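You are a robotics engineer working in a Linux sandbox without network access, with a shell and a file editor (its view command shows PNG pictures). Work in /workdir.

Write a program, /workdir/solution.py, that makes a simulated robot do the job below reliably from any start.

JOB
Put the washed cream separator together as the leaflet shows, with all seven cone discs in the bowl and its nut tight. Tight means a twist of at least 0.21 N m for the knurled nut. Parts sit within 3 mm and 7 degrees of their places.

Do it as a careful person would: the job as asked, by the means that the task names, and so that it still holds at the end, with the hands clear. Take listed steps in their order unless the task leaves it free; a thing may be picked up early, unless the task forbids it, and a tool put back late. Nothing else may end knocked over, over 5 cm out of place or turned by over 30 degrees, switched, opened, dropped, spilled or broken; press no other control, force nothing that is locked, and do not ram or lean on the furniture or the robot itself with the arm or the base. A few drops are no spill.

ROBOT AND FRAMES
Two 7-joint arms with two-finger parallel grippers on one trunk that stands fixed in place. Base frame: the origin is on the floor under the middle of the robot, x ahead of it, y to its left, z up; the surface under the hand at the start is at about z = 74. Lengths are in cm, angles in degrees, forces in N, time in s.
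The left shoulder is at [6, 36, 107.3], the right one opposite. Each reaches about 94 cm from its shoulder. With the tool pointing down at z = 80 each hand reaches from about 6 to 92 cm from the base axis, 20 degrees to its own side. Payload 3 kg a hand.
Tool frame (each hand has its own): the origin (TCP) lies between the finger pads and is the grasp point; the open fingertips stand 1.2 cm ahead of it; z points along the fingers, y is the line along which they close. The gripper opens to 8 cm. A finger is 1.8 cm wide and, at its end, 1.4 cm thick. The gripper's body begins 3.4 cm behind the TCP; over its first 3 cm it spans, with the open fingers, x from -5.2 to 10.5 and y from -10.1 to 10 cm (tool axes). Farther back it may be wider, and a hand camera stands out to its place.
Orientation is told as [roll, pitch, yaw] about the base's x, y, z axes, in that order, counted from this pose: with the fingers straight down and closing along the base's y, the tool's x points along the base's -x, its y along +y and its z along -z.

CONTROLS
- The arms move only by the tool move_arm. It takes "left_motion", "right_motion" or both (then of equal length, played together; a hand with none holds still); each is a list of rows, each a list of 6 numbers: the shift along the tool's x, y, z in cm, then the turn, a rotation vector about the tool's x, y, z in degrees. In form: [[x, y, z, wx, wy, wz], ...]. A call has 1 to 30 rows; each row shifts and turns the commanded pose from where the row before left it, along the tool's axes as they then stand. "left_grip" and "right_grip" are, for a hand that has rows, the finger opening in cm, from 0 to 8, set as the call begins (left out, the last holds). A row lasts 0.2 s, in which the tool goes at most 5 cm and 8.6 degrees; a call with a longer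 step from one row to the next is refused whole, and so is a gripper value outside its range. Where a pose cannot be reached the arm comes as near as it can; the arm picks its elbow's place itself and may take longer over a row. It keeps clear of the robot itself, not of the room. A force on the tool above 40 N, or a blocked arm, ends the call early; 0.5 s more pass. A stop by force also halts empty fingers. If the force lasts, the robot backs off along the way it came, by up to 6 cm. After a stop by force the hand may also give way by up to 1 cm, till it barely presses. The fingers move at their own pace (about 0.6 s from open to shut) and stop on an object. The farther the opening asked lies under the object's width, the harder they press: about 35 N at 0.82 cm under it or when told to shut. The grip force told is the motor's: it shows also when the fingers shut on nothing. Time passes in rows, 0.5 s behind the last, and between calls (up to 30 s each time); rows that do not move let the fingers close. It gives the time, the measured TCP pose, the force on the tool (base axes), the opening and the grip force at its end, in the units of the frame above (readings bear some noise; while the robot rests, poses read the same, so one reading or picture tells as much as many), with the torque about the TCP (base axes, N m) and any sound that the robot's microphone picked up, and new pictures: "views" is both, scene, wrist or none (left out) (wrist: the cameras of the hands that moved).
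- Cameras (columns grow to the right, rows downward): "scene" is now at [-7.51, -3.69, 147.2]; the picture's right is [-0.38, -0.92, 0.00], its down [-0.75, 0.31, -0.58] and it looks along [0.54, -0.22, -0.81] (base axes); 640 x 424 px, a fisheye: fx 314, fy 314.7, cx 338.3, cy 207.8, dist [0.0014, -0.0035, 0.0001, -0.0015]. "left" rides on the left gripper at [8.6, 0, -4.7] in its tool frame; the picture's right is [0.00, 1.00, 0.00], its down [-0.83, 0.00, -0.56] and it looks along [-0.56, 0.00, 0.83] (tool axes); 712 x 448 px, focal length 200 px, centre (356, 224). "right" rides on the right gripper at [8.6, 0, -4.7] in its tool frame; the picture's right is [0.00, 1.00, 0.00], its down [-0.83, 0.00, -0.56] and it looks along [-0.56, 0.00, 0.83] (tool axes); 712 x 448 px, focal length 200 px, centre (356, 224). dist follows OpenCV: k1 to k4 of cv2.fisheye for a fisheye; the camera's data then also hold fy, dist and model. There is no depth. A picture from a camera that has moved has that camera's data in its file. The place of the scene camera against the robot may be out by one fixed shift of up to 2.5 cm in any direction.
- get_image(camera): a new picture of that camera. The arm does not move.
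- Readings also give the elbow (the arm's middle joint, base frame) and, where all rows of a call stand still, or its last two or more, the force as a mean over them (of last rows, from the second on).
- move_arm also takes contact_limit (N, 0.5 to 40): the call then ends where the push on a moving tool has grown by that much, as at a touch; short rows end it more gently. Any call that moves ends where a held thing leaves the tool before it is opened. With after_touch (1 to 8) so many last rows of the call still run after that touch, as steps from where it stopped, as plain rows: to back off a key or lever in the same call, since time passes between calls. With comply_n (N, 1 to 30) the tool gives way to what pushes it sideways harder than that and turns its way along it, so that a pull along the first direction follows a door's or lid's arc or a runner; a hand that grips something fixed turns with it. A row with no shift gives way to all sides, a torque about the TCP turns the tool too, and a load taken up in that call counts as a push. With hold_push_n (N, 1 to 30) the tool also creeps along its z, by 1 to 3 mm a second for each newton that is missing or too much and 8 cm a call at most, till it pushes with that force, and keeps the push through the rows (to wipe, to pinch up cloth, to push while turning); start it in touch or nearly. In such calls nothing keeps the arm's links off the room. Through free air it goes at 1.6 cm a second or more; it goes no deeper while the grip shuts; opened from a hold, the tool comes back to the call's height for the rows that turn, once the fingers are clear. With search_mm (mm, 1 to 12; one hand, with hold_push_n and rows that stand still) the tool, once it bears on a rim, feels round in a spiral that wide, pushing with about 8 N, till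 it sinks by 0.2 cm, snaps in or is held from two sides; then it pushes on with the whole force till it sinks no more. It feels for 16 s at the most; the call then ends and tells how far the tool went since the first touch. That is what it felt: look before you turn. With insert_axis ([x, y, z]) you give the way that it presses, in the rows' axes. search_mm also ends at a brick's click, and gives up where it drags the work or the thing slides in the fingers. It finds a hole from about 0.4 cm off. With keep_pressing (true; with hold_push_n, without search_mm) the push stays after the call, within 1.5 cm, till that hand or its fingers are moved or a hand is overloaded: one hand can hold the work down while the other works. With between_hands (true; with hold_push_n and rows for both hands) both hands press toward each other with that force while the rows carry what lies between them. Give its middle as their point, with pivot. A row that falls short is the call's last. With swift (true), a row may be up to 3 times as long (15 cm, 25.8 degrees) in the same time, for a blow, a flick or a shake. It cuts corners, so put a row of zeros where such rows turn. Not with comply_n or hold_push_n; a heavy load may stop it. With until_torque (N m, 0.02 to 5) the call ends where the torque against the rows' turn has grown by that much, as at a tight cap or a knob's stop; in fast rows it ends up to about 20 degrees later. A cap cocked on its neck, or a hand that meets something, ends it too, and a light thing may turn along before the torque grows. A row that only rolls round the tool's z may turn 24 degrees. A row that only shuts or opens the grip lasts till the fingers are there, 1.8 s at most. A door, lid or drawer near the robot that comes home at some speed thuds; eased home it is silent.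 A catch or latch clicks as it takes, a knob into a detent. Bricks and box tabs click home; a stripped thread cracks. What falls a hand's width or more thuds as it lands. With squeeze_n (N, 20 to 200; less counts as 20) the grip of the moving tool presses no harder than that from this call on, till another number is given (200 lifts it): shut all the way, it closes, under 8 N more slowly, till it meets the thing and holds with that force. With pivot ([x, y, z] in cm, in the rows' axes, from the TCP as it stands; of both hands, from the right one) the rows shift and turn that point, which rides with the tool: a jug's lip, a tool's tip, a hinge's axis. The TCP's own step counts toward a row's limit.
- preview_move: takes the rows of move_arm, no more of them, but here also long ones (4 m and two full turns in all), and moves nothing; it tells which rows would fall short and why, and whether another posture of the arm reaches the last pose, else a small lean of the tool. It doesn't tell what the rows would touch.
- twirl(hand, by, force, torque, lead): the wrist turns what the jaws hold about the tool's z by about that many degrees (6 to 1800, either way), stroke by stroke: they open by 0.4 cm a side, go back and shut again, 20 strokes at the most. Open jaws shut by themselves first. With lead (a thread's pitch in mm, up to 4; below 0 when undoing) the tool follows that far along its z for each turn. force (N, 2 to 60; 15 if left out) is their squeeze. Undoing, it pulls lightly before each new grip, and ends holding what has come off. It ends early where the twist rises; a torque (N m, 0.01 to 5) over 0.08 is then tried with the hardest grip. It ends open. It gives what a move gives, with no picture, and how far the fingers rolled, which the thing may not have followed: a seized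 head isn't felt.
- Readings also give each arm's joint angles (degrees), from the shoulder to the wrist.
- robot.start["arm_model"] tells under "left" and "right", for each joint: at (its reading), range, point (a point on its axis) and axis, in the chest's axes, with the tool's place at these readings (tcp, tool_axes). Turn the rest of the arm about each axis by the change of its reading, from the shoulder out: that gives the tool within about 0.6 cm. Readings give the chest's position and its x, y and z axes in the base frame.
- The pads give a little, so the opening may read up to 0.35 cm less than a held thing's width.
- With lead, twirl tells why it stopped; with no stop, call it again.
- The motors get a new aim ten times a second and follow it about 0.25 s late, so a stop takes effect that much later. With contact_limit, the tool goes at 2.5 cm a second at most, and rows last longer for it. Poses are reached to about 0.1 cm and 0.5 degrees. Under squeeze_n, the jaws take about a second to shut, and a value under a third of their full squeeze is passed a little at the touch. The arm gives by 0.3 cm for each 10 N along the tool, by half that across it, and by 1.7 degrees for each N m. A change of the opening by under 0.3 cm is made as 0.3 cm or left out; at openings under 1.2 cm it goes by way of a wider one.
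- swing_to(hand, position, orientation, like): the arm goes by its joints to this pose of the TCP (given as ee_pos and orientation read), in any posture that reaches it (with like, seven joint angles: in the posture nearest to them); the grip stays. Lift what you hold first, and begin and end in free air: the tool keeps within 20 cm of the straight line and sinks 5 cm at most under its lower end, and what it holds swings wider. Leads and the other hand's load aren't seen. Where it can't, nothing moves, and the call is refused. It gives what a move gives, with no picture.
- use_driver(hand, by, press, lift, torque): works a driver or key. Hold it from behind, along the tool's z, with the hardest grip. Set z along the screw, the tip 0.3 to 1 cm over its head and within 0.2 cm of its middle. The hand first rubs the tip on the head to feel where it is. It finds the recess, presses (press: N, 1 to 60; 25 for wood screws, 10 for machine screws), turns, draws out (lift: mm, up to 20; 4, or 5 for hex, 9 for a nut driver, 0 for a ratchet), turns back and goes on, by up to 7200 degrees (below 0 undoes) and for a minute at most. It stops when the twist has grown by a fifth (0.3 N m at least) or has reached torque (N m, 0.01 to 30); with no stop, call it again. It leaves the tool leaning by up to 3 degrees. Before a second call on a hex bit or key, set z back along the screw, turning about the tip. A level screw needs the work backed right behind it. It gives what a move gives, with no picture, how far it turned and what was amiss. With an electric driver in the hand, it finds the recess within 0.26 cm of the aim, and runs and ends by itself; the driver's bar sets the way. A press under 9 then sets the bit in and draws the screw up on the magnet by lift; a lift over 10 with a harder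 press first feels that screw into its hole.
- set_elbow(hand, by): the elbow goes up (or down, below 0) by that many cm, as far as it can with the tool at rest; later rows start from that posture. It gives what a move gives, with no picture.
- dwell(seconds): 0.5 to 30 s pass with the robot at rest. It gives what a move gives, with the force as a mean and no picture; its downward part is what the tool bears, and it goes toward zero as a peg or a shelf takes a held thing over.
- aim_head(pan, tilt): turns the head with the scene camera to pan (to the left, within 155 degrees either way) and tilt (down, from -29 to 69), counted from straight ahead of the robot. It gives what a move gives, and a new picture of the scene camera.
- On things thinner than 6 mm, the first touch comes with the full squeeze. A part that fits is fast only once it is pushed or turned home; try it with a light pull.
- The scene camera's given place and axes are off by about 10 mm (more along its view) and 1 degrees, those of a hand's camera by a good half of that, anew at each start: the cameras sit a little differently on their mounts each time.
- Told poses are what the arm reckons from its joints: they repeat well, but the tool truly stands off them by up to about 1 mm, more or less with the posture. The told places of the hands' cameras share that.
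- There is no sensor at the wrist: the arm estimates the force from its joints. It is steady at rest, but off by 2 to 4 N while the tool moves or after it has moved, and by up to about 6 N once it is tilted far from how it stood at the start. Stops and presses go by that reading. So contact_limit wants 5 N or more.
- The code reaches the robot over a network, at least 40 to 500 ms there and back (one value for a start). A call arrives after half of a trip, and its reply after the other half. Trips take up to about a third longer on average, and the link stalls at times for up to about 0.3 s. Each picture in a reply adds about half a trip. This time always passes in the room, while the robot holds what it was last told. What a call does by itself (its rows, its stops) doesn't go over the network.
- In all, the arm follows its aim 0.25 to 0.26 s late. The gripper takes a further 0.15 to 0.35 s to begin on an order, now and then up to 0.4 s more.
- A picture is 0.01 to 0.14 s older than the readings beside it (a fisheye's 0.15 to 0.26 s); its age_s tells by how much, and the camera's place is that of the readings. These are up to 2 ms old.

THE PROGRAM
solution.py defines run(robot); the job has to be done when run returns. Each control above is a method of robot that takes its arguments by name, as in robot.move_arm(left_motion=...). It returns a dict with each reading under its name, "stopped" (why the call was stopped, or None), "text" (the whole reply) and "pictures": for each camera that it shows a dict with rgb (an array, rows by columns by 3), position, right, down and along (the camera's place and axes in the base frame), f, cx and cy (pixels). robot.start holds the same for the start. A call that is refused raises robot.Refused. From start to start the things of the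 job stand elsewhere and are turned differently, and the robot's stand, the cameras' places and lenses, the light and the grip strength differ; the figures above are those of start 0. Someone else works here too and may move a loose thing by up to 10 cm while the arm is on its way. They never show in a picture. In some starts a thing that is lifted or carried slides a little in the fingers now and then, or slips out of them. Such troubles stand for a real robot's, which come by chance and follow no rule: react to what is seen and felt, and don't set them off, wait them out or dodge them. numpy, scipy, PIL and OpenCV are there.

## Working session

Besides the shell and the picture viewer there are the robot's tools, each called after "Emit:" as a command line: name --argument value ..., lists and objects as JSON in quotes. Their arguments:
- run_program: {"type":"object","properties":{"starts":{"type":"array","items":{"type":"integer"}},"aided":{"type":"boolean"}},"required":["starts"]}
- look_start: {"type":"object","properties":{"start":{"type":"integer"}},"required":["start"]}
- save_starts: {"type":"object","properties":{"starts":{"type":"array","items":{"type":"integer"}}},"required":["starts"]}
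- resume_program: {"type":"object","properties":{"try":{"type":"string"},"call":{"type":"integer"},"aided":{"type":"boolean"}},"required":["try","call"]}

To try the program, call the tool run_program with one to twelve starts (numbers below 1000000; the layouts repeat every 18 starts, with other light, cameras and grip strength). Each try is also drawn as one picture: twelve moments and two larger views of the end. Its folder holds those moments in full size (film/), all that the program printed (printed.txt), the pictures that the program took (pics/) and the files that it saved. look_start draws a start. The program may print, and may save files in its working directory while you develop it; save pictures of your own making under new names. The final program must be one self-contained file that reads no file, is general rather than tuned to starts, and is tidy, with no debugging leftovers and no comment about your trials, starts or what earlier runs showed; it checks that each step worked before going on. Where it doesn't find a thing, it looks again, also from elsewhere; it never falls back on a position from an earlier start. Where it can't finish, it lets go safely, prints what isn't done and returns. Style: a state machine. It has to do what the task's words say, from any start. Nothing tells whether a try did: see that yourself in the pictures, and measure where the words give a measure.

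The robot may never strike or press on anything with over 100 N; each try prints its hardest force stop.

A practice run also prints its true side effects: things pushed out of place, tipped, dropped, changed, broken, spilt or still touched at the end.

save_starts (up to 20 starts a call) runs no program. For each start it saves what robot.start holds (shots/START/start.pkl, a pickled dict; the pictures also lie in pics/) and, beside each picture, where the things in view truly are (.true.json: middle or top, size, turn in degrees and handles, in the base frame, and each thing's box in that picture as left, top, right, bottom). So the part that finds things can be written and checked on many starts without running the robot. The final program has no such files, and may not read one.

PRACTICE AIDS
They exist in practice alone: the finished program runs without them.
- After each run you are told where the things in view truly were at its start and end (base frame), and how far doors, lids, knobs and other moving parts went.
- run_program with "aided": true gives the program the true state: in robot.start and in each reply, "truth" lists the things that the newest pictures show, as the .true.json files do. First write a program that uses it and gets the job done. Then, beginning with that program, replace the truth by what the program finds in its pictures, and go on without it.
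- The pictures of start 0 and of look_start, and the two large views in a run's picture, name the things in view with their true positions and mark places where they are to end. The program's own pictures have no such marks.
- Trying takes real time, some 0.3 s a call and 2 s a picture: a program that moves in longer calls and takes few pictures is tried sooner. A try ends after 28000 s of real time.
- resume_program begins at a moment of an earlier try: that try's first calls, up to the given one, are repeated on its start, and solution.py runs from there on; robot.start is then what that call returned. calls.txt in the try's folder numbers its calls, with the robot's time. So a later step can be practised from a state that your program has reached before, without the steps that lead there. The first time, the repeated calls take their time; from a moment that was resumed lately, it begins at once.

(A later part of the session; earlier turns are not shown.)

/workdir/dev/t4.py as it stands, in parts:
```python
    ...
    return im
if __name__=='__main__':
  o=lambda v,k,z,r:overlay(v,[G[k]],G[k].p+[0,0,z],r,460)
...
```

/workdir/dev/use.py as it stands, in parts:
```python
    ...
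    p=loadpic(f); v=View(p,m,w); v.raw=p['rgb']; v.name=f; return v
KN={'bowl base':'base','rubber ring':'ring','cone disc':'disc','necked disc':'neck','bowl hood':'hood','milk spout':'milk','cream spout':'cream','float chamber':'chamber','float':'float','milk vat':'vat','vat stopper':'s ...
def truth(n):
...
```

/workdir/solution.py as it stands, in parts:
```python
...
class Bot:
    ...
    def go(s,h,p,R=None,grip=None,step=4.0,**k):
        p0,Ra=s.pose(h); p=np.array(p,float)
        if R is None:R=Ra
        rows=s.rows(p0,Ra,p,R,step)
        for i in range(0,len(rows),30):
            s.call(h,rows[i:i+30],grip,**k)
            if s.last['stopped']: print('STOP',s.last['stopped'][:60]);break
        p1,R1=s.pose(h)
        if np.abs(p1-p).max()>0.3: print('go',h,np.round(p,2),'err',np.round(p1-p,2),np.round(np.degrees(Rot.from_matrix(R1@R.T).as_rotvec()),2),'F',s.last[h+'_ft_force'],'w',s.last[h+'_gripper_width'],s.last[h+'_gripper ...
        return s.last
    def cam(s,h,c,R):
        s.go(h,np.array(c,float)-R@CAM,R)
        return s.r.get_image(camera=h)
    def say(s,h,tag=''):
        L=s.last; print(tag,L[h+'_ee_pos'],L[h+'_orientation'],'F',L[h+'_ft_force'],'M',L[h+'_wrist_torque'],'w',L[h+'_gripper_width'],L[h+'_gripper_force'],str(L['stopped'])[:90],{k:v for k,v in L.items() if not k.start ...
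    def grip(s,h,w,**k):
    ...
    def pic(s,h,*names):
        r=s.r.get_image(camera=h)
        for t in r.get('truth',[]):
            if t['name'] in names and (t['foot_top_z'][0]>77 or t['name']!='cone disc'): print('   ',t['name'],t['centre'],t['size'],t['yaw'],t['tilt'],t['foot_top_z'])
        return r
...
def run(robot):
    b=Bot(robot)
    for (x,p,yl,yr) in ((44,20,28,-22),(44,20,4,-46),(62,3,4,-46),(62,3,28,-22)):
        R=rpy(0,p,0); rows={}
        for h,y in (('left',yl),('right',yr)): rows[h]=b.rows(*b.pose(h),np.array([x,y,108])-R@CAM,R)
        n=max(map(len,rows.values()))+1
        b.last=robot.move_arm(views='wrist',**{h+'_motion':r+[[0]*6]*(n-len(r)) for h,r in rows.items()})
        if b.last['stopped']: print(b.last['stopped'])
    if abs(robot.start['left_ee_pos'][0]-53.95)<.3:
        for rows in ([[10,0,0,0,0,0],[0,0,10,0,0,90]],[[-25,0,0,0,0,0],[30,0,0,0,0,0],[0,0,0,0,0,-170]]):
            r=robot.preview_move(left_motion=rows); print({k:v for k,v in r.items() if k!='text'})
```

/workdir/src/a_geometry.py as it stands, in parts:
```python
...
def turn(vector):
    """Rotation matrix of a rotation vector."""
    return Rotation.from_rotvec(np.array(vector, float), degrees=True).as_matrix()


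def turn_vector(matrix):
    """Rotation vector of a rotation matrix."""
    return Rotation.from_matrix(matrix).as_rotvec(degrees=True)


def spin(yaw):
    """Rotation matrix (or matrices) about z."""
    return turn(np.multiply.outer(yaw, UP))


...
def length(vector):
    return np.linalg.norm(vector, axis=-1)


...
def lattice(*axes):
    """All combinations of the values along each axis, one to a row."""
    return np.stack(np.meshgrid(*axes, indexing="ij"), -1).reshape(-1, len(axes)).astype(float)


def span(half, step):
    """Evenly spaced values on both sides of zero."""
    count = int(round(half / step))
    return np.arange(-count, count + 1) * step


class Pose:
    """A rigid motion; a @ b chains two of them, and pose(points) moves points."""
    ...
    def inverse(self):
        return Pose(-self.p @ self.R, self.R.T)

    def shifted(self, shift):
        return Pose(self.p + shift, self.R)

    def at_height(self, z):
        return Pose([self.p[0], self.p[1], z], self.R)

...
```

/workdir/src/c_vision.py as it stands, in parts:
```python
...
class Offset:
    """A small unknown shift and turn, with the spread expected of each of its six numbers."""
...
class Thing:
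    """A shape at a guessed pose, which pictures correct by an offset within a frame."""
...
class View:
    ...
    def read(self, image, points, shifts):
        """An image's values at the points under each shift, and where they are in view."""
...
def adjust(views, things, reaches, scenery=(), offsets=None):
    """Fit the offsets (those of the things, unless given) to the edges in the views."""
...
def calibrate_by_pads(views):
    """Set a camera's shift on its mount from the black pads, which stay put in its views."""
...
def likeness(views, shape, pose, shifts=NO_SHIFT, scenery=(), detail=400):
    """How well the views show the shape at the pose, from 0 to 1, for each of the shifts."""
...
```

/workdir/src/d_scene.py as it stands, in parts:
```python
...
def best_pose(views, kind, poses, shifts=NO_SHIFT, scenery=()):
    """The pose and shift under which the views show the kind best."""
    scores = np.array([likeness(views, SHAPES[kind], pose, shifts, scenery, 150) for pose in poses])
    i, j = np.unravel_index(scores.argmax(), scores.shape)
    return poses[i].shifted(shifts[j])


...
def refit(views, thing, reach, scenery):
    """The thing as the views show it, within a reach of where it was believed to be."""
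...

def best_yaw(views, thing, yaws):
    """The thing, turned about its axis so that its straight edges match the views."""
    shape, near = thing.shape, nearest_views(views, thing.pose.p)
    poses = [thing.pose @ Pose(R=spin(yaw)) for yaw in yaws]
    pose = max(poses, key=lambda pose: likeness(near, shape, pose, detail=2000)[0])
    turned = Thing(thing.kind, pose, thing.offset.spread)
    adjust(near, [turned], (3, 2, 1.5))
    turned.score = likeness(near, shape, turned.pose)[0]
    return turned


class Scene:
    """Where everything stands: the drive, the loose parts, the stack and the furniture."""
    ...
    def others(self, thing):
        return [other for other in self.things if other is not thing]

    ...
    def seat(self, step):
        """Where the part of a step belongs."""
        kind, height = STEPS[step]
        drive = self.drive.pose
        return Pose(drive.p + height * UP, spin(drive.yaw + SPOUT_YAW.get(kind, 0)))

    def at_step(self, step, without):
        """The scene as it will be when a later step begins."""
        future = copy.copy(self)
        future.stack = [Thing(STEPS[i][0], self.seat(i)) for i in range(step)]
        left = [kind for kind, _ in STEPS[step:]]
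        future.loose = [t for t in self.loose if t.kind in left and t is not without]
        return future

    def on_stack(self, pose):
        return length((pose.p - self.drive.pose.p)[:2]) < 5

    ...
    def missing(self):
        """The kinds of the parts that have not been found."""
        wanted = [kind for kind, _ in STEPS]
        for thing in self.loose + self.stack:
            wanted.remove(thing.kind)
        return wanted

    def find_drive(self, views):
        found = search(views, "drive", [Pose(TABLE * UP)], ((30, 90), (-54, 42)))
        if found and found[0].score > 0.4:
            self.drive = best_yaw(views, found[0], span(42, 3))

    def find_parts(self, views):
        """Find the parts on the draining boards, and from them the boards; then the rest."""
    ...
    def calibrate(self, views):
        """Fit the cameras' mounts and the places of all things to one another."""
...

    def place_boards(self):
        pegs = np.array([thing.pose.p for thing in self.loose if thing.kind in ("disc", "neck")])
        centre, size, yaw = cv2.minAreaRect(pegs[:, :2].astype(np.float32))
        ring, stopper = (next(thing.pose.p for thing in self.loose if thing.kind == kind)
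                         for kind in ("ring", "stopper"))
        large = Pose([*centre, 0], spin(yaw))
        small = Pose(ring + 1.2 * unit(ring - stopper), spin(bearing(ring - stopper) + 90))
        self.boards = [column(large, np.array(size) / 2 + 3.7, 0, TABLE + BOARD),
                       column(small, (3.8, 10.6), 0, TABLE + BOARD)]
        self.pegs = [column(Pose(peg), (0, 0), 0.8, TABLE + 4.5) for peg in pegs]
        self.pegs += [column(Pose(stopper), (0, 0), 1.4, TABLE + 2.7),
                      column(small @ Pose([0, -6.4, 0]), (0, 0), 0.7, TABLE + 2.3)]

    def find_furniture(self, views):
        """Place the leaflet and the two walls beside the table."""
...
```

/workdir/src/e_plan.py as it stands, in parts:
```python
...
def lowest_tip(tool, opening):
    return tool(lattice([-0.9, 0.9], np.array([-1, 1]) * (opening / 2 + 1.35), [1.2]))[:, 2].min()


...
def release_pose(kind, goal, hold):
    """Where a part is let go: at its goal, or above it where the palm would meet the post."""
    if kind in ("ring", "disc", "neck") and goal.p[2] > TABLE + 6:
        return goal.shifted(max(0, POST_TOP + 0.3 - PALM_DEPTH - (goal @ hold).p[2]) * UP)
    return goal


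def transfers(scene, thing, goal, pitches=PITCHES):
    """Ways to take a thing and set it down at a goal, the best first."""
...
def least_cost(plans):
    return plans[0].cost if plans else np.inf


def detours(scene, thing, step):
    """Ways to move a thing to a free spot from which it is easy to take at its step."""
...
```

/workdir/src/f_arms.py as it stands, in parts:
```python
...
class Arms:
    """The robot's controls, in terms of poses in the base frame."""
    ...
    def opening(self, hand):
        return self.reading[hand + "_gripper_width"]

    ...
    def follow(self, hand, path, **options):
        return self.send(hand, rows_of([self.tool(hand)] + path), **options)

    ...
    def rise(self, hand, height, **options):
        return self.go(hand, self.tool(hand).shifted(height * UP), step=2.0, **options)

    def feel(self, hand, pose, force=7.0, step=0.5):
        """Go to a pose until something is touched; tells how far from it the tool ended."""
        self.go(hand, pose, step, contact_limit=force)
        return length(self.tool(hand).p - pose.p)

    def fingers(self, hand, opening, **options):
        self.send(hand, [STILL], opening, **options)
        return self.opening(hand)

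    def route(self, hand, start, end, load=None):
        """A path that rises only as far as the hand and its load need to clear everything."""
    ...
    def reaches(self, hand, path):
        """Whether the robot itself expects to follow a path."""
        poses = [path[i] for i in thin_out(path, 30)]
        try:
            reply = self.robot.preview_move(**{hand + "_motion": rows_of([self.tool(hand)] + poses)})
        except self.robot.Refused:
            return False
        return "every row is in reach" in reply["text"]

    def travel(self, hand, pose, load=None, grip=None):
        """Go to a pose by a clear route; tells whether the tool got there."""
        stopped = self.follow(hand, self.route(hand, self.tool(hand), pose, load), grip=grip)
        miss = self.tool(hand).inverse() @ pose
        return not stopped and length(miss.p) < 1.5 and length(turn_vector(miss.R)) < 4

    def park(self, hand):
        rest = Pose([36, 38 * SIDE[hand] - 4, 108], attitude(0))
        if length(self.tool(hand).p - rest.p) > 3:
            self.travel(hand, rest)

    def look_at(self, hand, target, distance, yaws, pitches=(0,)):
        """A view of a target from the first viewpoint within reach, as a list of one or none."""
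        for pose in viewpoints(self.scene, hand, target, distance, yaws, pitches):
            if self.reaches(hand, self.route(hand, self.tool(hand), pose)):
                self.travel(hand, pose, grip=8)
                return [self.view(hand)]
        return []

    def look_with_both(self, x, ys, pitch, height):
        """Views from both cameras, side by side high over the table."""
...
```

```bash
cd /workdir && cat > src/g_job.py <<'E'
# ---------------------------------------------------------------------------- the job

NAMES = {"base": "bowl base", "ring": "rubber ring", "disc": "cone disc", "neck": "necked disc",
         "hood": "bowl hood", "nut": "knurled nut", "milk": "milk spout", "cream": "cream spout",
         "chamber": "float chamber", "float": "float", "vat": "milk vat", "stopper": "stopper"}
# How far above its seat a part begins to go onto what carries it.
ENTRY = {"base": 1.5, "milk": 0.7, "cream": 0.7, "chamber": 0.7, "float": 0.4, "vat": 0.7,
         "stopper": 0.3}
NUT_THREAD, NUT_LEAD_MM, NUT_TORQUE = 0.85, 1.5, 0.3
SEEN = 0.3
MOST_ATTEMPTS = 8


class GiveUp(Exception):
    """The job can't go on."""


class Job:
    """The state machine: each state is a method that returns the next one."""

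    def __init__(self, robot):
        self.scene = Scene()
        self.arms = Arms(robot, self.scene)
        self.step = self.attempts = 0
        self.part = self.plan = self.hold = None
        self.holding = False
        self.set_aside = []

    @property
    def hand(self):
        return self.plan.hand

    @property
    def tool(self):
        return self.arms.tool(self.hand)

    def run(self):
        state = self.survey
        while state:
            try:
                state = state()
            except (GiveUp, self.arms.robot.Refused) as reason:
                return self.give_up(reason)

    def survey(self):
        """Look over the table, find everything and calibrate the cameras."""
        arms, scene = self.arms, self.scene
        views = [arms.view(hand, arms.reading) for hand in HANDS]
        for near, far, shift in ((44, 62, 0), (52, 58, -10), (38, 55, 6)):
            views = views[-10:]
            for x, pitch, y in ((near, 20, 28), (near, 20, 4), (far, 3, 4), (far, 3, 28)):
                views += arms.look_with_both(x, (y + shift, y + shift - 50), pitch, 108)
            for first in (0, 1):
                calibrate_by_pads(views[first::2])
            scene.find_drive(views)
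            if scene.drive:
                scene.find_parts(views)
                if not scene.missing():
                    break
        else:
            raise GiveUp("not found: " + ", ".join(NAMES[kind] for kind in scene.missing()))
        scene.calibrate(views)
        scene.find_furniture(views)
        for hand in HANDS:
            arms.park(OTHER[hand])
            for yaw in np.array([50, -30, -110, -190]) * SIDE[hand]:
                views += arms.look_at(hand, scene.drive.pose(5 * UP), 22, yaw + span(30, 15))
        for _ in range(2):
            scene.calibrate(views)
        return self.choose

    def choose(self):
        """Choose the part to move next, and how."""
        if self.step == len(STEPS):
            return self.finish
        self.attempts += 1
        if self.attempts > MOST_ATTEMPTS:
            raise GiveUp(f"the {NAMES[STEPS[self.step][0]]} would not go into its place")
        for self.part, self.plan in self.options():
            if self.reachable(self.plan):
                return self.approach
        raise GiveUp(f"no way to take the {NAMES[STEPS[self.step][0]]}")

    def options(self):
        """Parts with their plans: first those that the growing stack would shut in."""
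        scene = self.scene
        for step in range(self.step + 1, len(STEPS)):
            for part in self.loose_parts(step):
                beside = length(part.pose.p - scene.drive.pose.p) < 24
                if beside and part.kind not in (*RACK_HEIGHT, *self.set_aside):
                    self.set_aside.append(part.kind)
                    later = transfers(scene.at_step(step, part), part, scene.seat(step))
                    if least_cost(later) > AWKWARD:
                        yield from ((part, plan) for plan in detours(scene, part, step)[:6])
        direct = sorted(((part, plan) for part in self.loose_parts(self.step)
                         for plan in transfers(scene, part, scene.seat(self.step))),
                        key=lambda option: option[1].cost
                        - 2 * bool(self.plan and option[1].hand == self.hand))
        yield from (option for option in direct[:8] if option[1].cost < 1.5 * AWKWARD)
        for part in self.loose_parts(self.step):
            yield from ((part, plan) for plan in detours(scene, part, self.step)[:8])
        yield from direct

    def loose_parts(self, step):
        return [part for part in self.scene.loose if part.kind == STEPS[step][0]]

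    def reachable(self, plan):
        arms, hand = self.arms, plan.hand
        arms.park(OTHER[hand])
        path = arms.route(hand, arms.tool(hand), plan.pick.shifted(8 * UP)) + [plan.pick] * 2
        path += arms.route(hand, plan.pick, plan.place, self.part)
        return arms.reaches(hand, path)

    def approach(self):
        """Go over the part and measure where it lies now."""
        arms, scene, plan = self.arms, self.scene, self.plan
        if not arms.travel(self.hand, plan.pick.shifted(8 * UP), grip=plan.grip.before):
            return self.choose
        views = [arms.view(self.hand)]
        if self.part.kind == "base":
            arms.go(self.hand, plan.pick.shifted(4 * UP) @ Pose([0, 1.5, 0]), contact_limit=7)
            views.append(arms.view(self.hand))
        found = refit(views, self.part, 0.9, scene.others(self.part))
        if found.score < SEEN:
            return self.find
        self.replace_part(found)
        return self.grasp

    def replace_part(self, part):
        self.scene.loose[self.scene.loose.index(self.part)] = part
        self.part = part

    def grasp(self):
        """Go down round the part and grip it."""
        arms, hand, grip = self.arms, self.hand, self.plan.grip
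        pick = self.part.pose @ self.plan.hold
        pick = pick.shifted(max(0, TABLE + 0.1 - lowest_tip(pick, grip.before)) * UP)
        arms.feel(hand, pick.shifted(3 * UP))
        short = arms.feel(hand, pick)
        if short > 0.25:
            short = arms.feel(hand, pick)
        if short < 0.45:
            squeeze = 25 if self.part.kind in ("disc", "neck") else 200
            arms.fingers(hand, 2.6 if grip.style == "inside" else 0, squeeze_n=squeeze)
            self.hold = self.part.pose.inverse() @ self.tool
            self.holding = self.feels_part()
            if self.holding:
                return self.carry
            arms.fingers(hand, grip.before)
        arms.rise(hand, 8)
        return self.choose

    def feels_part(self):
        grip = self.plan.grip
        return abs(self.arms.opening(self.hand) - grip.width) < min(0.35, grip.width * 0.6)

    def goal(self):
        """Where the part in hand has to end, turned as it hangs now unless it is a spout."""
        goal = self.plan.goal
        casings = [thing for thing in self.scene.stack if thing.shape.radius > 5]
        if casings and self.scene.on_stack(goal):
            goal = Pose(casings[-1].pose.at_height(goal.p[2]).p, goal.R)
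        if self.part.kind in SPOUT_YAW:
            return goal
        return Pose(goal.p, spin((self.plan.place @ self.hold.inverse()).yaw))

    def foot(self):
        return (self.tool @ self.hold.inverse()).p[2]

    def carry(self):
        """Bring the part over its place and measure how it sits in the fingers."""
        goal = self.goal()
        top = goal.p[2] + 1
        if self.scene.on_stack(goal):
            top = max([TABLE + 7.5] + [t.pose.p[2] + t.shape.height for t in self.scene.stack])
        self.arms.travel(self.hand, goal.at_height(top + 1.5) @ self.hold, self.part)
        return self.lower if self.measure_hold() else self.lost

    def measure_hold(self):
        """Measure the part in the fingers, against the stack; tells whether it is there."""
        if not self.feels_part():
            return False
        arms, scene, tool = self.arms, self.scene, self.tool
        self.replace_part(Thing(self.part.kind, tool @ self.hold.inverse()))
        views = [arms.view(self.hand)]
        if scene.on_stack(self.plan.goal):
            if self.plan.grip.style == "channel":
                yaws = 90 * SIDE[self.hand] + span(30, 15)
                views += arms.look_at(OTHER[self.hand], scene.drive.pose(11 * UP), 36, yaws, [25])
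            for view in views:
                scene.register(view)
        held = refit_held(views, self.part, tool, scene.others(self.part))
        if held.score > SEEN / 2:
            self.hold = held.pose.inverse() @ tool
            self.replace_part(held)
        return True

    def lower(self):
        """Lower the part into its place, by touch."""
        arms, hand, kind = self.arms, self.hand, self.part.kind
        if not self.scene.on_stack(self.plan.goal):
            arms.feel(hand, self.goal().shifted(-0.4 * UP) @ self.hold, step=0.3)
            return self.release
        if kind not in ENTRY:
            arms.go(hand, self.goal().at_height(POST_TOP + 0.6) @ self.hold, step=1)
            end = release_pose(kind, self.goal().shifted(-0.3 * UP), self.hold)
            arms.feel(hand, end @ self.hold, step=0.2 if kind == "nut" else 0.5)
            return self.release if self.feels_part() else self.lost
        entry = self.plan.goal.p[2] + ENTRY[kind]
        for _ in range(3):
            if self.foot() > entry + 2.5:
                arms.go(hand, self.goal().at_height(self.foot()) @ self.hold, step=1)
                arms.feel(hand, self.goal().at_height(entry + 1.2) @ self.hold)
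                if not self.measure_hold():
                    return self.lost
            arms.feel(hand, self.goal().at_height(entry + 0.4) @ self.hold)
            if self.press_home():
                return self.release
            arms.rise(hand, 1.5)
            if not self.measure_hold():
                return self.lost
        return self.release

    def is_home(self):
        return self.foot() < self.plan.goal.p[2] + 0.3

    def press_home(self):
        arms, hand = self.arms, self.hand
        for force in (6, 10):
            arms.feel(hand, self.goal().shifted(-0.4 * UP) @ self.hold, force, step=0.2)
            if self.is_home() or self.part.kind == "base":
                break
        if self.part.kind == "base" and not self.is_home():
            self.turn_onto_spindle()
        return self.is_home()

    def turn_onto_spindle(self):
        """Turn the bowl base under a light push until its square socket drops on."""
        arms, hand = self.arms, self.hand
        for change in [6] * 8 + [-6] * 16:
            tool = self.tool
            axis = Pose((tool @ self.hold.inverse()).p)
            path = [axis @ Pose(R=spin(change * share)) @ axis.inverse() @ tool
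                    for share in (1 / 3, 2 / 3, 1, 1)]
            arms.follow(hand, path, hold_push_n=6, insert_axis=(-tool.R[2]).tolist())
            if self.foot() < self.plan.goal.p[2] + 0.8:
                arms.feel(hand, self.tool.shifted(-1.2 * UP), 9, step=0.2)
                return

    def release(self):
        """Open the fingers and lift the hand clear."""
        self.replace_part(Thing(self.part.kind, self.goal()))
        self.arms.fingers(self.hand, self.plan.grip.after)
        self.holding = False
        self.arms.park(OTHER[self.hand])
        self.arms.rise(self.hand, 6)
        if self.scene.on_stack(self.plan.goal):
            return self.check
        self.attempts -= self.part.kind != STEPS[self.step][0]
        return self.choose

    def check(self):
        """See whether the part sits in its place."""
        scene, kind = self.scene, self.part.kind
        if kind == "nut":
            self.replace_part(Thing(kind, self.part.pose.shifted(NUT_THREAD * UP)))
        view = self.arms.view(self.hand)
        scene.register(view)
        found = refit_seated([view], self.part, scene.others(self.part))
        self.found = found
        scene.loose.remove(self.part)
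        scene.stack.append(Thing(kind, Pose(found.pose.at_height(self.part.pose.p[2]).p,
                                            self.part.pose.R)) if found.shape.radius > 5 else self.part)
        if kind == "nut":
            return self.tighten
        self.step, self.attempts = self.step + 1, 0
        return self.choose

    def tighten(self):
        """Screw the nut down until the wrist feels the torque."""
        arms, nut = self.arms, self.scene.stack[-1]
        for self.plan in transfers(self.scene, nut, nut.pose, [0]):
            break
        hand = self.hand
        arms.park(OTHER[hand])
        arms.travel(hand, self.plan.pick.shifted(3 * UP), grip=self.plan.grip.before)
        arms.go(hand, self.plan.pick.shifted(2 * UP))
        arms.feel(hand, self.plan.pick)
        for _ in range(6):
            arms.reading = arms.robot.twirl(hand=hand, by=1800, force=20, torque=NUT_TORQUE,
                                            lead=NUT_LEAD_MM)
            if arms.reading["stopped"]:
                break
        arms.rise(hand, 6)
        self.scene.stack[-1] = Thing("nut", self.scene.seat(self.step))
        self.step, self.attempts = self.step + 1, 0
        return self.choose

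    def lost(self):
        self.holding = False
        self.arms.view(self.hand)
        raise GiveUp("lost")

    def find(self):
        raise GiveUp("not there")

    def finish(self):
        for hand in (self.hand, OTHER[self.hand]):
            self.arms.park(hand)
        print("The separator is put together and its nut is tight.")

    def give_up(self, reason):
        left = ", ".join(NAMES[kind] for kind, _ in STEPS[self.step:])
        print(f"Stopped: {reason}. Not done: {left}.")


def run(robot):
    Job(robot).run()
E
python3 - <<'E'
s=open('/workdir/src/d_scene.py').read()
s=s.replace('''def best_yaw(''','''def refit_held(views, thing, tool, scenery):
    """A thing in the fingers, where it may have slid or swung between the pads."""
    poses = [tool @ Pose(R=turn([0, pitch, 0])) @ tool.inverse() @ thing.pose
             for pitch in span(24, 3)]
    shifts = lattice(span(1.2, 0.12), span(0.1, 0.1), span(1.2, 0.12)) @ tool.R.T
    pose = best_pose(views, thing.kind, poses, shifts, scenery)
    found = Thing(thing.kind, pose, (0.2, 0.1, 0.2, 1, 3, 1), tool)
    adjust(views, [found], (3, 2, 1.5, 1.5), scenery)
    found.score = likeness(views, found.shape, found.pose, scenery=scenery)[0]
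    return found


def refit_seated(views, thing, scenery):
    """A thing on the stack, where it may have stuck above its seat."""
    shifts = lattice(span(0.1, 0.1), span(0.1, 0.1), np.arange(-0.6, 4, 0.08))
    pose = best_pose(views, thing.kind, [thing.pose], shifts, scenery)
    found = Thing(thing.kind, pose, (0.05, 0.05, 0.3, 3, 3, 3))
    adjust(views, [found], (3, 2, 1.5, 1.5), scenery)
    found.score = likeness(views, found.shape, found.pose, scenery=scenery)[0]
    return found


def best_yaw(''')
s=s.replace('''    def place_boards(self):''','''    def register(self, view):
        """Correct a view for the arm's small errors, by the drive and what stands on it."""
        marks = [self.drive] + [t for t in self.stack if t.kind not in ("ring", "disc", "float")]
        view.drift = Offset([0.05, 0.05, 0.015, 0.03, 0.03, 0.03])
        scenery = [thing for thing in self.things if thing not in marks]
        adjust([view], marks, (2.5, 2, 1.5), scenery, [view.drift])

    def place_boards(self):''')
open('/workdir/src/d_scene.py','w').write(s)
E
cat > dev/hook.py <<'E'


# ---- development only: log and record
import pickle, time, traceback
np.set_printoptions(precision=2,suppress=True,linewidth=220)
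KN={'bowl base':'base','rubber ring':'ring','cone disc':'disc','necked disc':'neck','bowl hood':'hood','milk spout':'milk','cream spout':'cream','float chamber':'chamber','float':'float','milk vat':'vat','vat stopper':'stopper','knurled nut':'nut'}
LOG=[]; REC=[]; DEV={}
def log(*a):
    LOG.append(' '.join(f'{x:.2f}' if isinstance(x,(float,np.floating)) else str(x) for x in a))
    if DEV.get('echo'): print(LOG[-1])
def strip(r):
    r=dict(r); r['pictures']={k:{a:(cv2.imencode('.png',np.asarray(b),[cv2.IMWRITE_PNG_COMPRESSION,1])[1] if a=='rgb' and False else b) for a,b in p.items() if a!='rgb'} for k,p in (r.get('pictures') or {}).items()}; return r
class Recorder:
    def __init__(s,r): s.r=r; s.start=r.start; s.Refused=r.Refused; REC.append(('start',{},strip(r.start)))
    def __getattr__(s,name):
        def f(**k):
            try: r=getattr(s.r,name)(**k)
            except s.Refused as e: REC.append((name,k,str(e))); log('  REFUSED',name,e); raise
            REC.append((name,k,strip(r)))
            if r.get('pictures'): DEV['truth']=r.get('truth',[])
            h=k.get('hand') or ('left' if 'left_motion' in k else 'right')
            if name=='preview_move':
                if 'every row' not in r['text']: log('  preview',r['text'][:200].replace('\n',' '))
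            elif name!='get_image':
                DEV['t']=r['t']; extra={a:b for a,b in r.items() if not a.startswith(('left','right','chest','head','stop')) and a not in('t','text','pictures','truth')}
                if r['stopped'] or extra: log('  #%d'%(len(REC)-1),name,np.array(r[h+'_ee_pos']),'w',r[h+'_gripper_width'],str(r['stopped']).replace('the force on the tool changed by as much as was asked','TOUCH').split('; the c')[0][-110:],extra or '')
            return r
        return f
def _err(t):
    best=None
    for x in DEV.get('truth',[]):
        if KN.get(x['name'])==t.kind:
            c=t.pose([2.5*(t.kind in SPOUT_YAW),0,t.shape.height/2]); e=c-x['centre']
            if best is None or length(e)<length(best[0]): best=(e,x['tilt'])
    return f'err {best[0]} truetilt {best[1]}' if best else ''
def _fit(name):
    f=globals()[name]
    def g(views,thing,*a,**k):
        t=f(views,thing,*a,**k)
        if DEV.get('state')!='survey':
            R=a[0].R if name=='refit_held' else np.eye(3)
            log('  #%d'%(len(REC)-1),name,t.kind,'score',t.score,'d',(t.middle-thing.middle)@R,'rot',(turn_vector(t.pose.R@thing.pose.R.T)@R).round(1),'drift',views[0].told.R@views[0].drift.value[:3] if views else '',_err(t))
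            if 'fit' in DEV: DEV['fit'](name,views,thing,t)
        return t
    globals()[name]=g
for _n in ('refit','refit_held','refit_seated'): _fit(_n)
def _state(name):
    f=getattr(Job,name)
    def g(s,*a):
        DEV['state']=name; DEV['job']=s; r=f(s,*a); nxt=getattr(r,'__name__',r)
        if name=='survey': log('survey drive',s.scene.drive.pose.p,s.scene.drive.pose.yaw,*[m.value for m in s.arms.mounts.values()])
        elif name=='choose' and nxt=='approach':
            p=s.plan; ts=lambda t:'%.0f/%.0f'%(Pose(R=t.R@FINGERS_DOWN).yaw,Pose(R=t.R@FINGERS_DOWN).tilt)
            log('STEP',s.step,s.part.kind,'try',s.attempts,'#%d'%len(REC),'t',round(DEV['t']),p.hand,p.grip.style,s.part.pose.p,ts(p.pick),ts(p.place),'cost',p.cost,'' if s.scene.on_stack(p.goal) else f'ASIDE {p.goal.p}')
        elif name=='lower' and nxt=='release': log('  foot',s.foot()-s.plan.goal.p[2],'xy',((s.tool@s.hold.inverse()).p-s.goal().p)[:2])
        elif (name,nxt) not in(('approach','grasp'),('grasp','carry'),('carry','lower'),('release','check'),('check','choose'),('check','tighten'),('tighten','choose'),('choose','finish'),('release','choose')): log('  !!',name,'->',nxt,'#%d'%len(REC),'w',s.arms.opening(s.hand))
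        return r
    g.__name__=name; setattr(Job,name,g)
for _n in 'survey choose approach grasp carry lower release check tighten lost find'.split(): _state(_n)
def run(robot):
    t=time.time(); c=time.process_time()
    try: Job(Recorder(robot)).run()
    except Exception: print(traceback.format_exc()[-900:])
    finally:
        open('log.txt','w').write('\n'.join(LOG)+'\n'); pickle.dump(REC,open('rec.pkl','wb'))
        print('real',round(time.time()-t),'cpu',round(time.process_time()-c),[l.strip()[3:] for l in LOG if '!!' in l])
E
cat > build.sh <<'E'
#!/bin/bash
cd /workdir; cat src/[a-z]_*.py > solution.py; [ "$1" = final ] || cat dev/hook.py $2 >> solution.py; python3 -c "import solution"
E
chmod +x build.sh; ./build.sh; grep -o "every row is in reach" -m1 runs/013_start18/printed.txt
```

```text
every row is in reach
```

Emit:
run_program --starts '[0,7]' --aided true

```text
start 0: the program ran to its end; ended at 88 s after 48 calls; force stops 0; side effects: none; picture: runs/015_start0/film.png
truly, at the start (base frame, cm): bowl base middle [80.5, -8.8, 78.6], turned 111.0 degrees; rubber ring middle [77.5, 14.2, 76.1], turned -61.0 degrees; cone disc middle [64.1, 23.9, 77.0], turned -108.0 degrees; cone disc middle [61.8, 17.0, 77.0], turned -108.0 degrees; cone disc middle [59.5, 10.2, 77.0], turned -108.0 degrees; cone disc middle [57.3, 3.4, 77.0], turned -108.0 degrees; cone disc middle [56.8, 26.3, 77.0], turned -108.0 degrees; cone disc middle [54.6, 19.4, 77.0], turned -108.0 degrees; cone disc middle [52.3, 12.6, 77.0], turned -108.0 degrees; necked disc middle [50.1, 5.7, 77.4], turned -108.0 degrees; bowl hood middle [59.2, 36.0, 77.0], turned 12.0 degrees; milk spout middle [76.2, -28.6, 76.8], turned -152.0 degrees; cream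 spout middle [57.3, -28.6, 76.2], turned -104.0 degrees; float chamber middle [62.6, -48.4, 75.7], turned 15.0 degrees; float middle [44.6, -14.8, 74.8], turned -1.0 degrees; milk vat middle [83.7, -47.9, 77.1], turned -72.0 degrees
truly, at the end (base frame, cm): bowl base middle [80.5, -8.8, 78.6], turned 111.0 degrees; rubber ring middle [77.5, 14.2, 76.1], turned -61.0 degrees; cone disc middle [64.1, 23.9, 77.0], turned -108.0 degrees; cone disc middle [61.8, 17.0, 77.0], turned -108.0 degrees; cone disc middle [59.5, 10.2, 77.0], turned -108.0 degrees; cone disc middle [57.3, 3.4, 77.0], turned -108.0 degrees; cone disc middle [56.8, 26.3, 77.0], turned -108.0 degrees; cone disc middle [54.6, 19.4, 77.0], turned -108.0 degrees; cone disc middle [52.3, 12.6, 77.0], turned -108.0 degrees; necked disc middle [50.1, 5.7, 77.4], turned -108.0 degrees; bowl hood middle [59.2, 36.0, 77.0], turned 12.0 degrees; milk spout middle [76.2, -28.6, 76.8], turned -152.0 degrees; cream spout middle [57.3, -28.6, 76.2], turned -104.0 degrees; float chamber middle [62.6, -48.4, 75.7], turned 15.0 degrees; float middle [44.6, -14.8, 74.8], turned -1.0 degrees; milk vat middle [83.7, -47.9, 77.1], turned -72.0 degrees
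Stopped: no way to take the bowl base. Not done: bowl base, rubber ring, cone disc, cone disc, cone disc, cone disc, cone disc, cone disc, cone disc, necked disc, bowl hood, knurled nut, milk spout, cream spout, float chamber, float, milk vat, stopper.
real 111 cpu 35 []

start 7: the program ran to its end; ended at 82 s after 48 calls; force stops 0; side effects: none; picture: runs/015_start7/film.png
truly, at the start (base frame, cm): bowl base middle [80.1, -9.1, 78.6], turned -82.0 degrees; rubber ring middle [76.3, 20.0, 76.1], turned -96.0 degrees; cone disc middle [65.1, 30.8, 77.0], turned -92.0 degrees; cone disc middle [64.8, 23.6, 77.0], turned -92.0 degrees; cone disc middle [64.5, 16.4, 77.0], turned -92.0 degrees; cone disc middle [64.2, 9.2, 77.0], turned -92.0 degrees; cone disc middle [57.5, 31.1, 77.0], turned -92.0 degrees; cone disc middle [57.2, 23.9, 77.0], turned -92.0 degrees; cone disc middle [56.9, 16.7, 77.0], turned -92.0 degrees; necked disc middle [56.6, 9.5, 77.4], turned -92.0 degrees; bowl hood middle [73.1, 42.2, 77.0], turned -158.0 degrees; milk spout middle [75.9, -22.3, 76.8], turned 168.0 degrees; cream spout middle [52.5, -20.6, 76.2], turned -156.0 degrees; float chamber middle [56.6, -50.8, 75.7], turned 160.0 degrees; float middle [52.2, -7.1, 74.8], turned -9.0 degrees; milk vat middle [77.1, -43.8, 77.1], turned -86.0 degrees
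truly, at the end (base frame, cm): bowl base middle [80.1, -9.1, 78.6], turned -82.0 degrees; rubber ring middle [76.3, 20.0, 76.1], turned -96.0 degrees; cone disc middle [65.1, 30.8, 77.0], turned -92.0 degrees; cone disc middle [64.8, 23.6, 77.0], turned -92.0 degrees; cone disc middle [64.5, 16.4, 77.0], turned -92.0 degrees; cone disc middle [64.2, 9.2, 77.0], turned -92.0 degrees; cone disc middle [57.5, 31.1, 77.0], turned -92.0 degrees; cone disc middle [57.2, 23.9, 77.0], turned -92.0 degrees; cone disc middle [56.9, 16.7, 77.0], turned -92.0 degrees; necked disc middle [56.6, 9.5, 77.4], turned -92.0 degrees; bowl hood middle [73.1, 42.2, 77.0], turned -158.0 degrees; milk spout middle [75.9, -22.3, 76.8], turned 168.0 degrees; cream spout middle [52.5, -20.6, 76.2], turned -156.0 degrees; float chamber middle [56.6, -50.8, 75.7], turned 160.0 degrees; float middle [52.2, -7.1, 74.8], turned -9.0 degrees; milk vat middle [77.1, -43.8, 77.1], turned -86.0 degrees
Stopped: no way to take the bowl base. Not done: bowl base, rubber ring, cone disc, cone disc, cone disc, cone disc, cone disc, cone disc, cone disc, necked disc, bowl hood, knurled nut, milk spout, cream spout, float chamber, float, milk vat, stopper.
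real 107 cpu 36 []
```

```bash
cd /workdir && ls && cut -c1-300 runs/015_start0/log.txt | tail -40 && wc -l src/*.py
```

```text
build.sh
dev
pics
runs
shots
solution.py
src
start0
tab.py
survey drive [66.01 -7.03 73.97] 0.04 [ 0.09 -0.1   0.75 -0.29  0.02 -0.36] [-0.41  0.13  0.51 -0.63 -0.12  0.27]
  preview right hand would fall short: row 10, 11, 12, 13, 14, 15, 16, 17, 18, 19, 20, 21, 22, 23, 24, 25, 26, 27, 28, 29, 30 (row 10: joint 7 at its end (1 is at the shoulder); short by 0.7 cm and 14.0 degrees
  preview right hand would fall short: row 8, 9, 10, 11, 12, 13, 14, 15, 16, 17, 18, 19, 20, 21, 22, 23, 24, 25, 26 (row 8: joint 7 at its end (1 is at the shoulder); short by 0.4 cm and 8.0 degrees; another po
  preview right hand would fall short: row 6, 7, 8, 9, 10, 11, 12, 13, 14 (row 6: joint 7 at its end (1 is at the shoulder); short by 0.4 cm and 12.0 degrees; another posture of the arm reaches the last pose)
  preview right hand would fall short: row 6, 7, 8, 9, 10, 11, 12, 13, 14 (row 6: joint 7 at its end (1 is at the shoulder); short by 0.4 cm and 9.0 degrees; another posture of the arm reaches the last pose)
  preview right hand would fall short: row 10, 11, 12, 13, 14, 15, 16, 17, 18, 19, 20, 21, 22, 23, 24, 25, 26, 27, 28, 29, 30 (row 10: joint 7 at its end (1 is at the shoulder); short by 0.6 cm and 10.0 degrees
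  preview right hand would fall short: row 9, 10, 11, 12, 13, 14, 15, 16, 17, 18, 19, 20, 21, 22, 23, 24, 25, 26, 27, 28, 29, 30 (row 9: joint 7 at its end (1 is at the shoulder); short by 0.3 cm and 6.0 degree
  preview right hand would fall short: row 10, 11, 12, 13, 14, 15, 16, 17, 18, 19, 20, 21, 22, 23, 24, 25, 26, 27, 28, 29, 30 (row 10: joint 7 at its end (1 is at the shoulder); short by 0.8 cm and 15.0 degrees
  preview right hand would fall short: row 8, 9, 10, 11, 12, 13, 14, 15, 16, 17, 18, 19, 20, 21, 22, 23, 24 (row 8: joint 7 at its end (1 is at the shoulder); short by 0.7 cm and 14.0 degrees; another posture o
  preview right hand would fall short: row 6, 7, 8, 9, 10, 11, 12, 13, 14 (row 6: joint 7 at its end (1 is at the shoulder); short by 0.4 cm and 12.0 degrees; another posture of the arm reaches the last pose)
  preview right hand would fall short: row 8, 9, 10, 11, 12, 13, 14, 15, 16, 17, 18, 19, 20, 21, 22, 23, 24, 25 (row 8: joint 7 at its end (1 is at the shoulder); short by 0.4 cm and 8.0 degrees; another postur
  preview right hand would fall short: row 6, 7, 8, 9, 10, 11, 12, 13, 14 (row 6: joint 7 at its end (1 is at the shoulder); short by 0.6 cm and 20.0 degrees; another posture of the arm reaches the last pose)
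  preview right hand would fall short: row 7, 8, 9, 10, 11, 12, 13, 14, 15, 16, 17, 18, 19, 20, 21, 22, 23, 24, 25, 26 (row 7: joint 7 at its end (1 is at the shoulder); short by 0.3 cm and 6.0 degrees; another
  preview right hand would fall short: row 8, 9, 10, 11, 12, 13, 14, 15, 16, 17, 18, 19, 20, 21, 22, 23, 24, 25, 26, 27, 28, 29, 30 (row 8: joint 7 at its end (1 is at the shoulder); short by 0.8 cm and 15.0 de
  preview right hand would fall short: row 10, 11, 12, 13, 14, 15, 16, 17, 18, 19, 20, 21, 22, 23, 24, 25, 26, 27, 28, 29, 30 (row 10: joint 7 at its end (1 is at the shoulder); short by 0.7 cm and 14.0 degrees
  preview right hand would fall short: row 8, 9, 10, 11, 12, 13, 14, 15, 16, 17, 18, 19, 20, 21, 22, 23, 24, 25, 26 (row 8: joint 7 at its end (1 is at the shoulder); short by 0.4 cm and 8.0 degrees; another po
  preview right hand would fall short: row 6, 7, 8, 9, 10, 11, 12, 13, 14 (row 6: joint 7 at its end (1 is at the shoulder); short by 0.4 cm and 12.0 degrees; another posture of the arm reaches the last pose)
  preview right hand would fall short: row 6, 7, 8, 9, 10, 11, 12, 13, 14 (row 6: joint 7 at its end (1 is at the shoulder); short by 0.4 cm and 9.0 degrees; another posture of the arm reaches the last pose)
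  preview right hand would fall short: row 10, 11, 12, 13, 14, 15, 16, 17, 18, 19, 20, 21, 22, 23, 24, 25, 26, 27, 28, 29, 30 (row 10: joint 7 at its end (1 is at the shoulder); short by 0.6 cm and 10.0 degrees
  114 src/a_geometry.py
  161 src/b_shapes.py
  313 src/c_vision.py
  227 src/d_scene.py
  209 src/e_plan.py
  133 src/f_arms.py
  318 src/g_job.py
 1475 total
```

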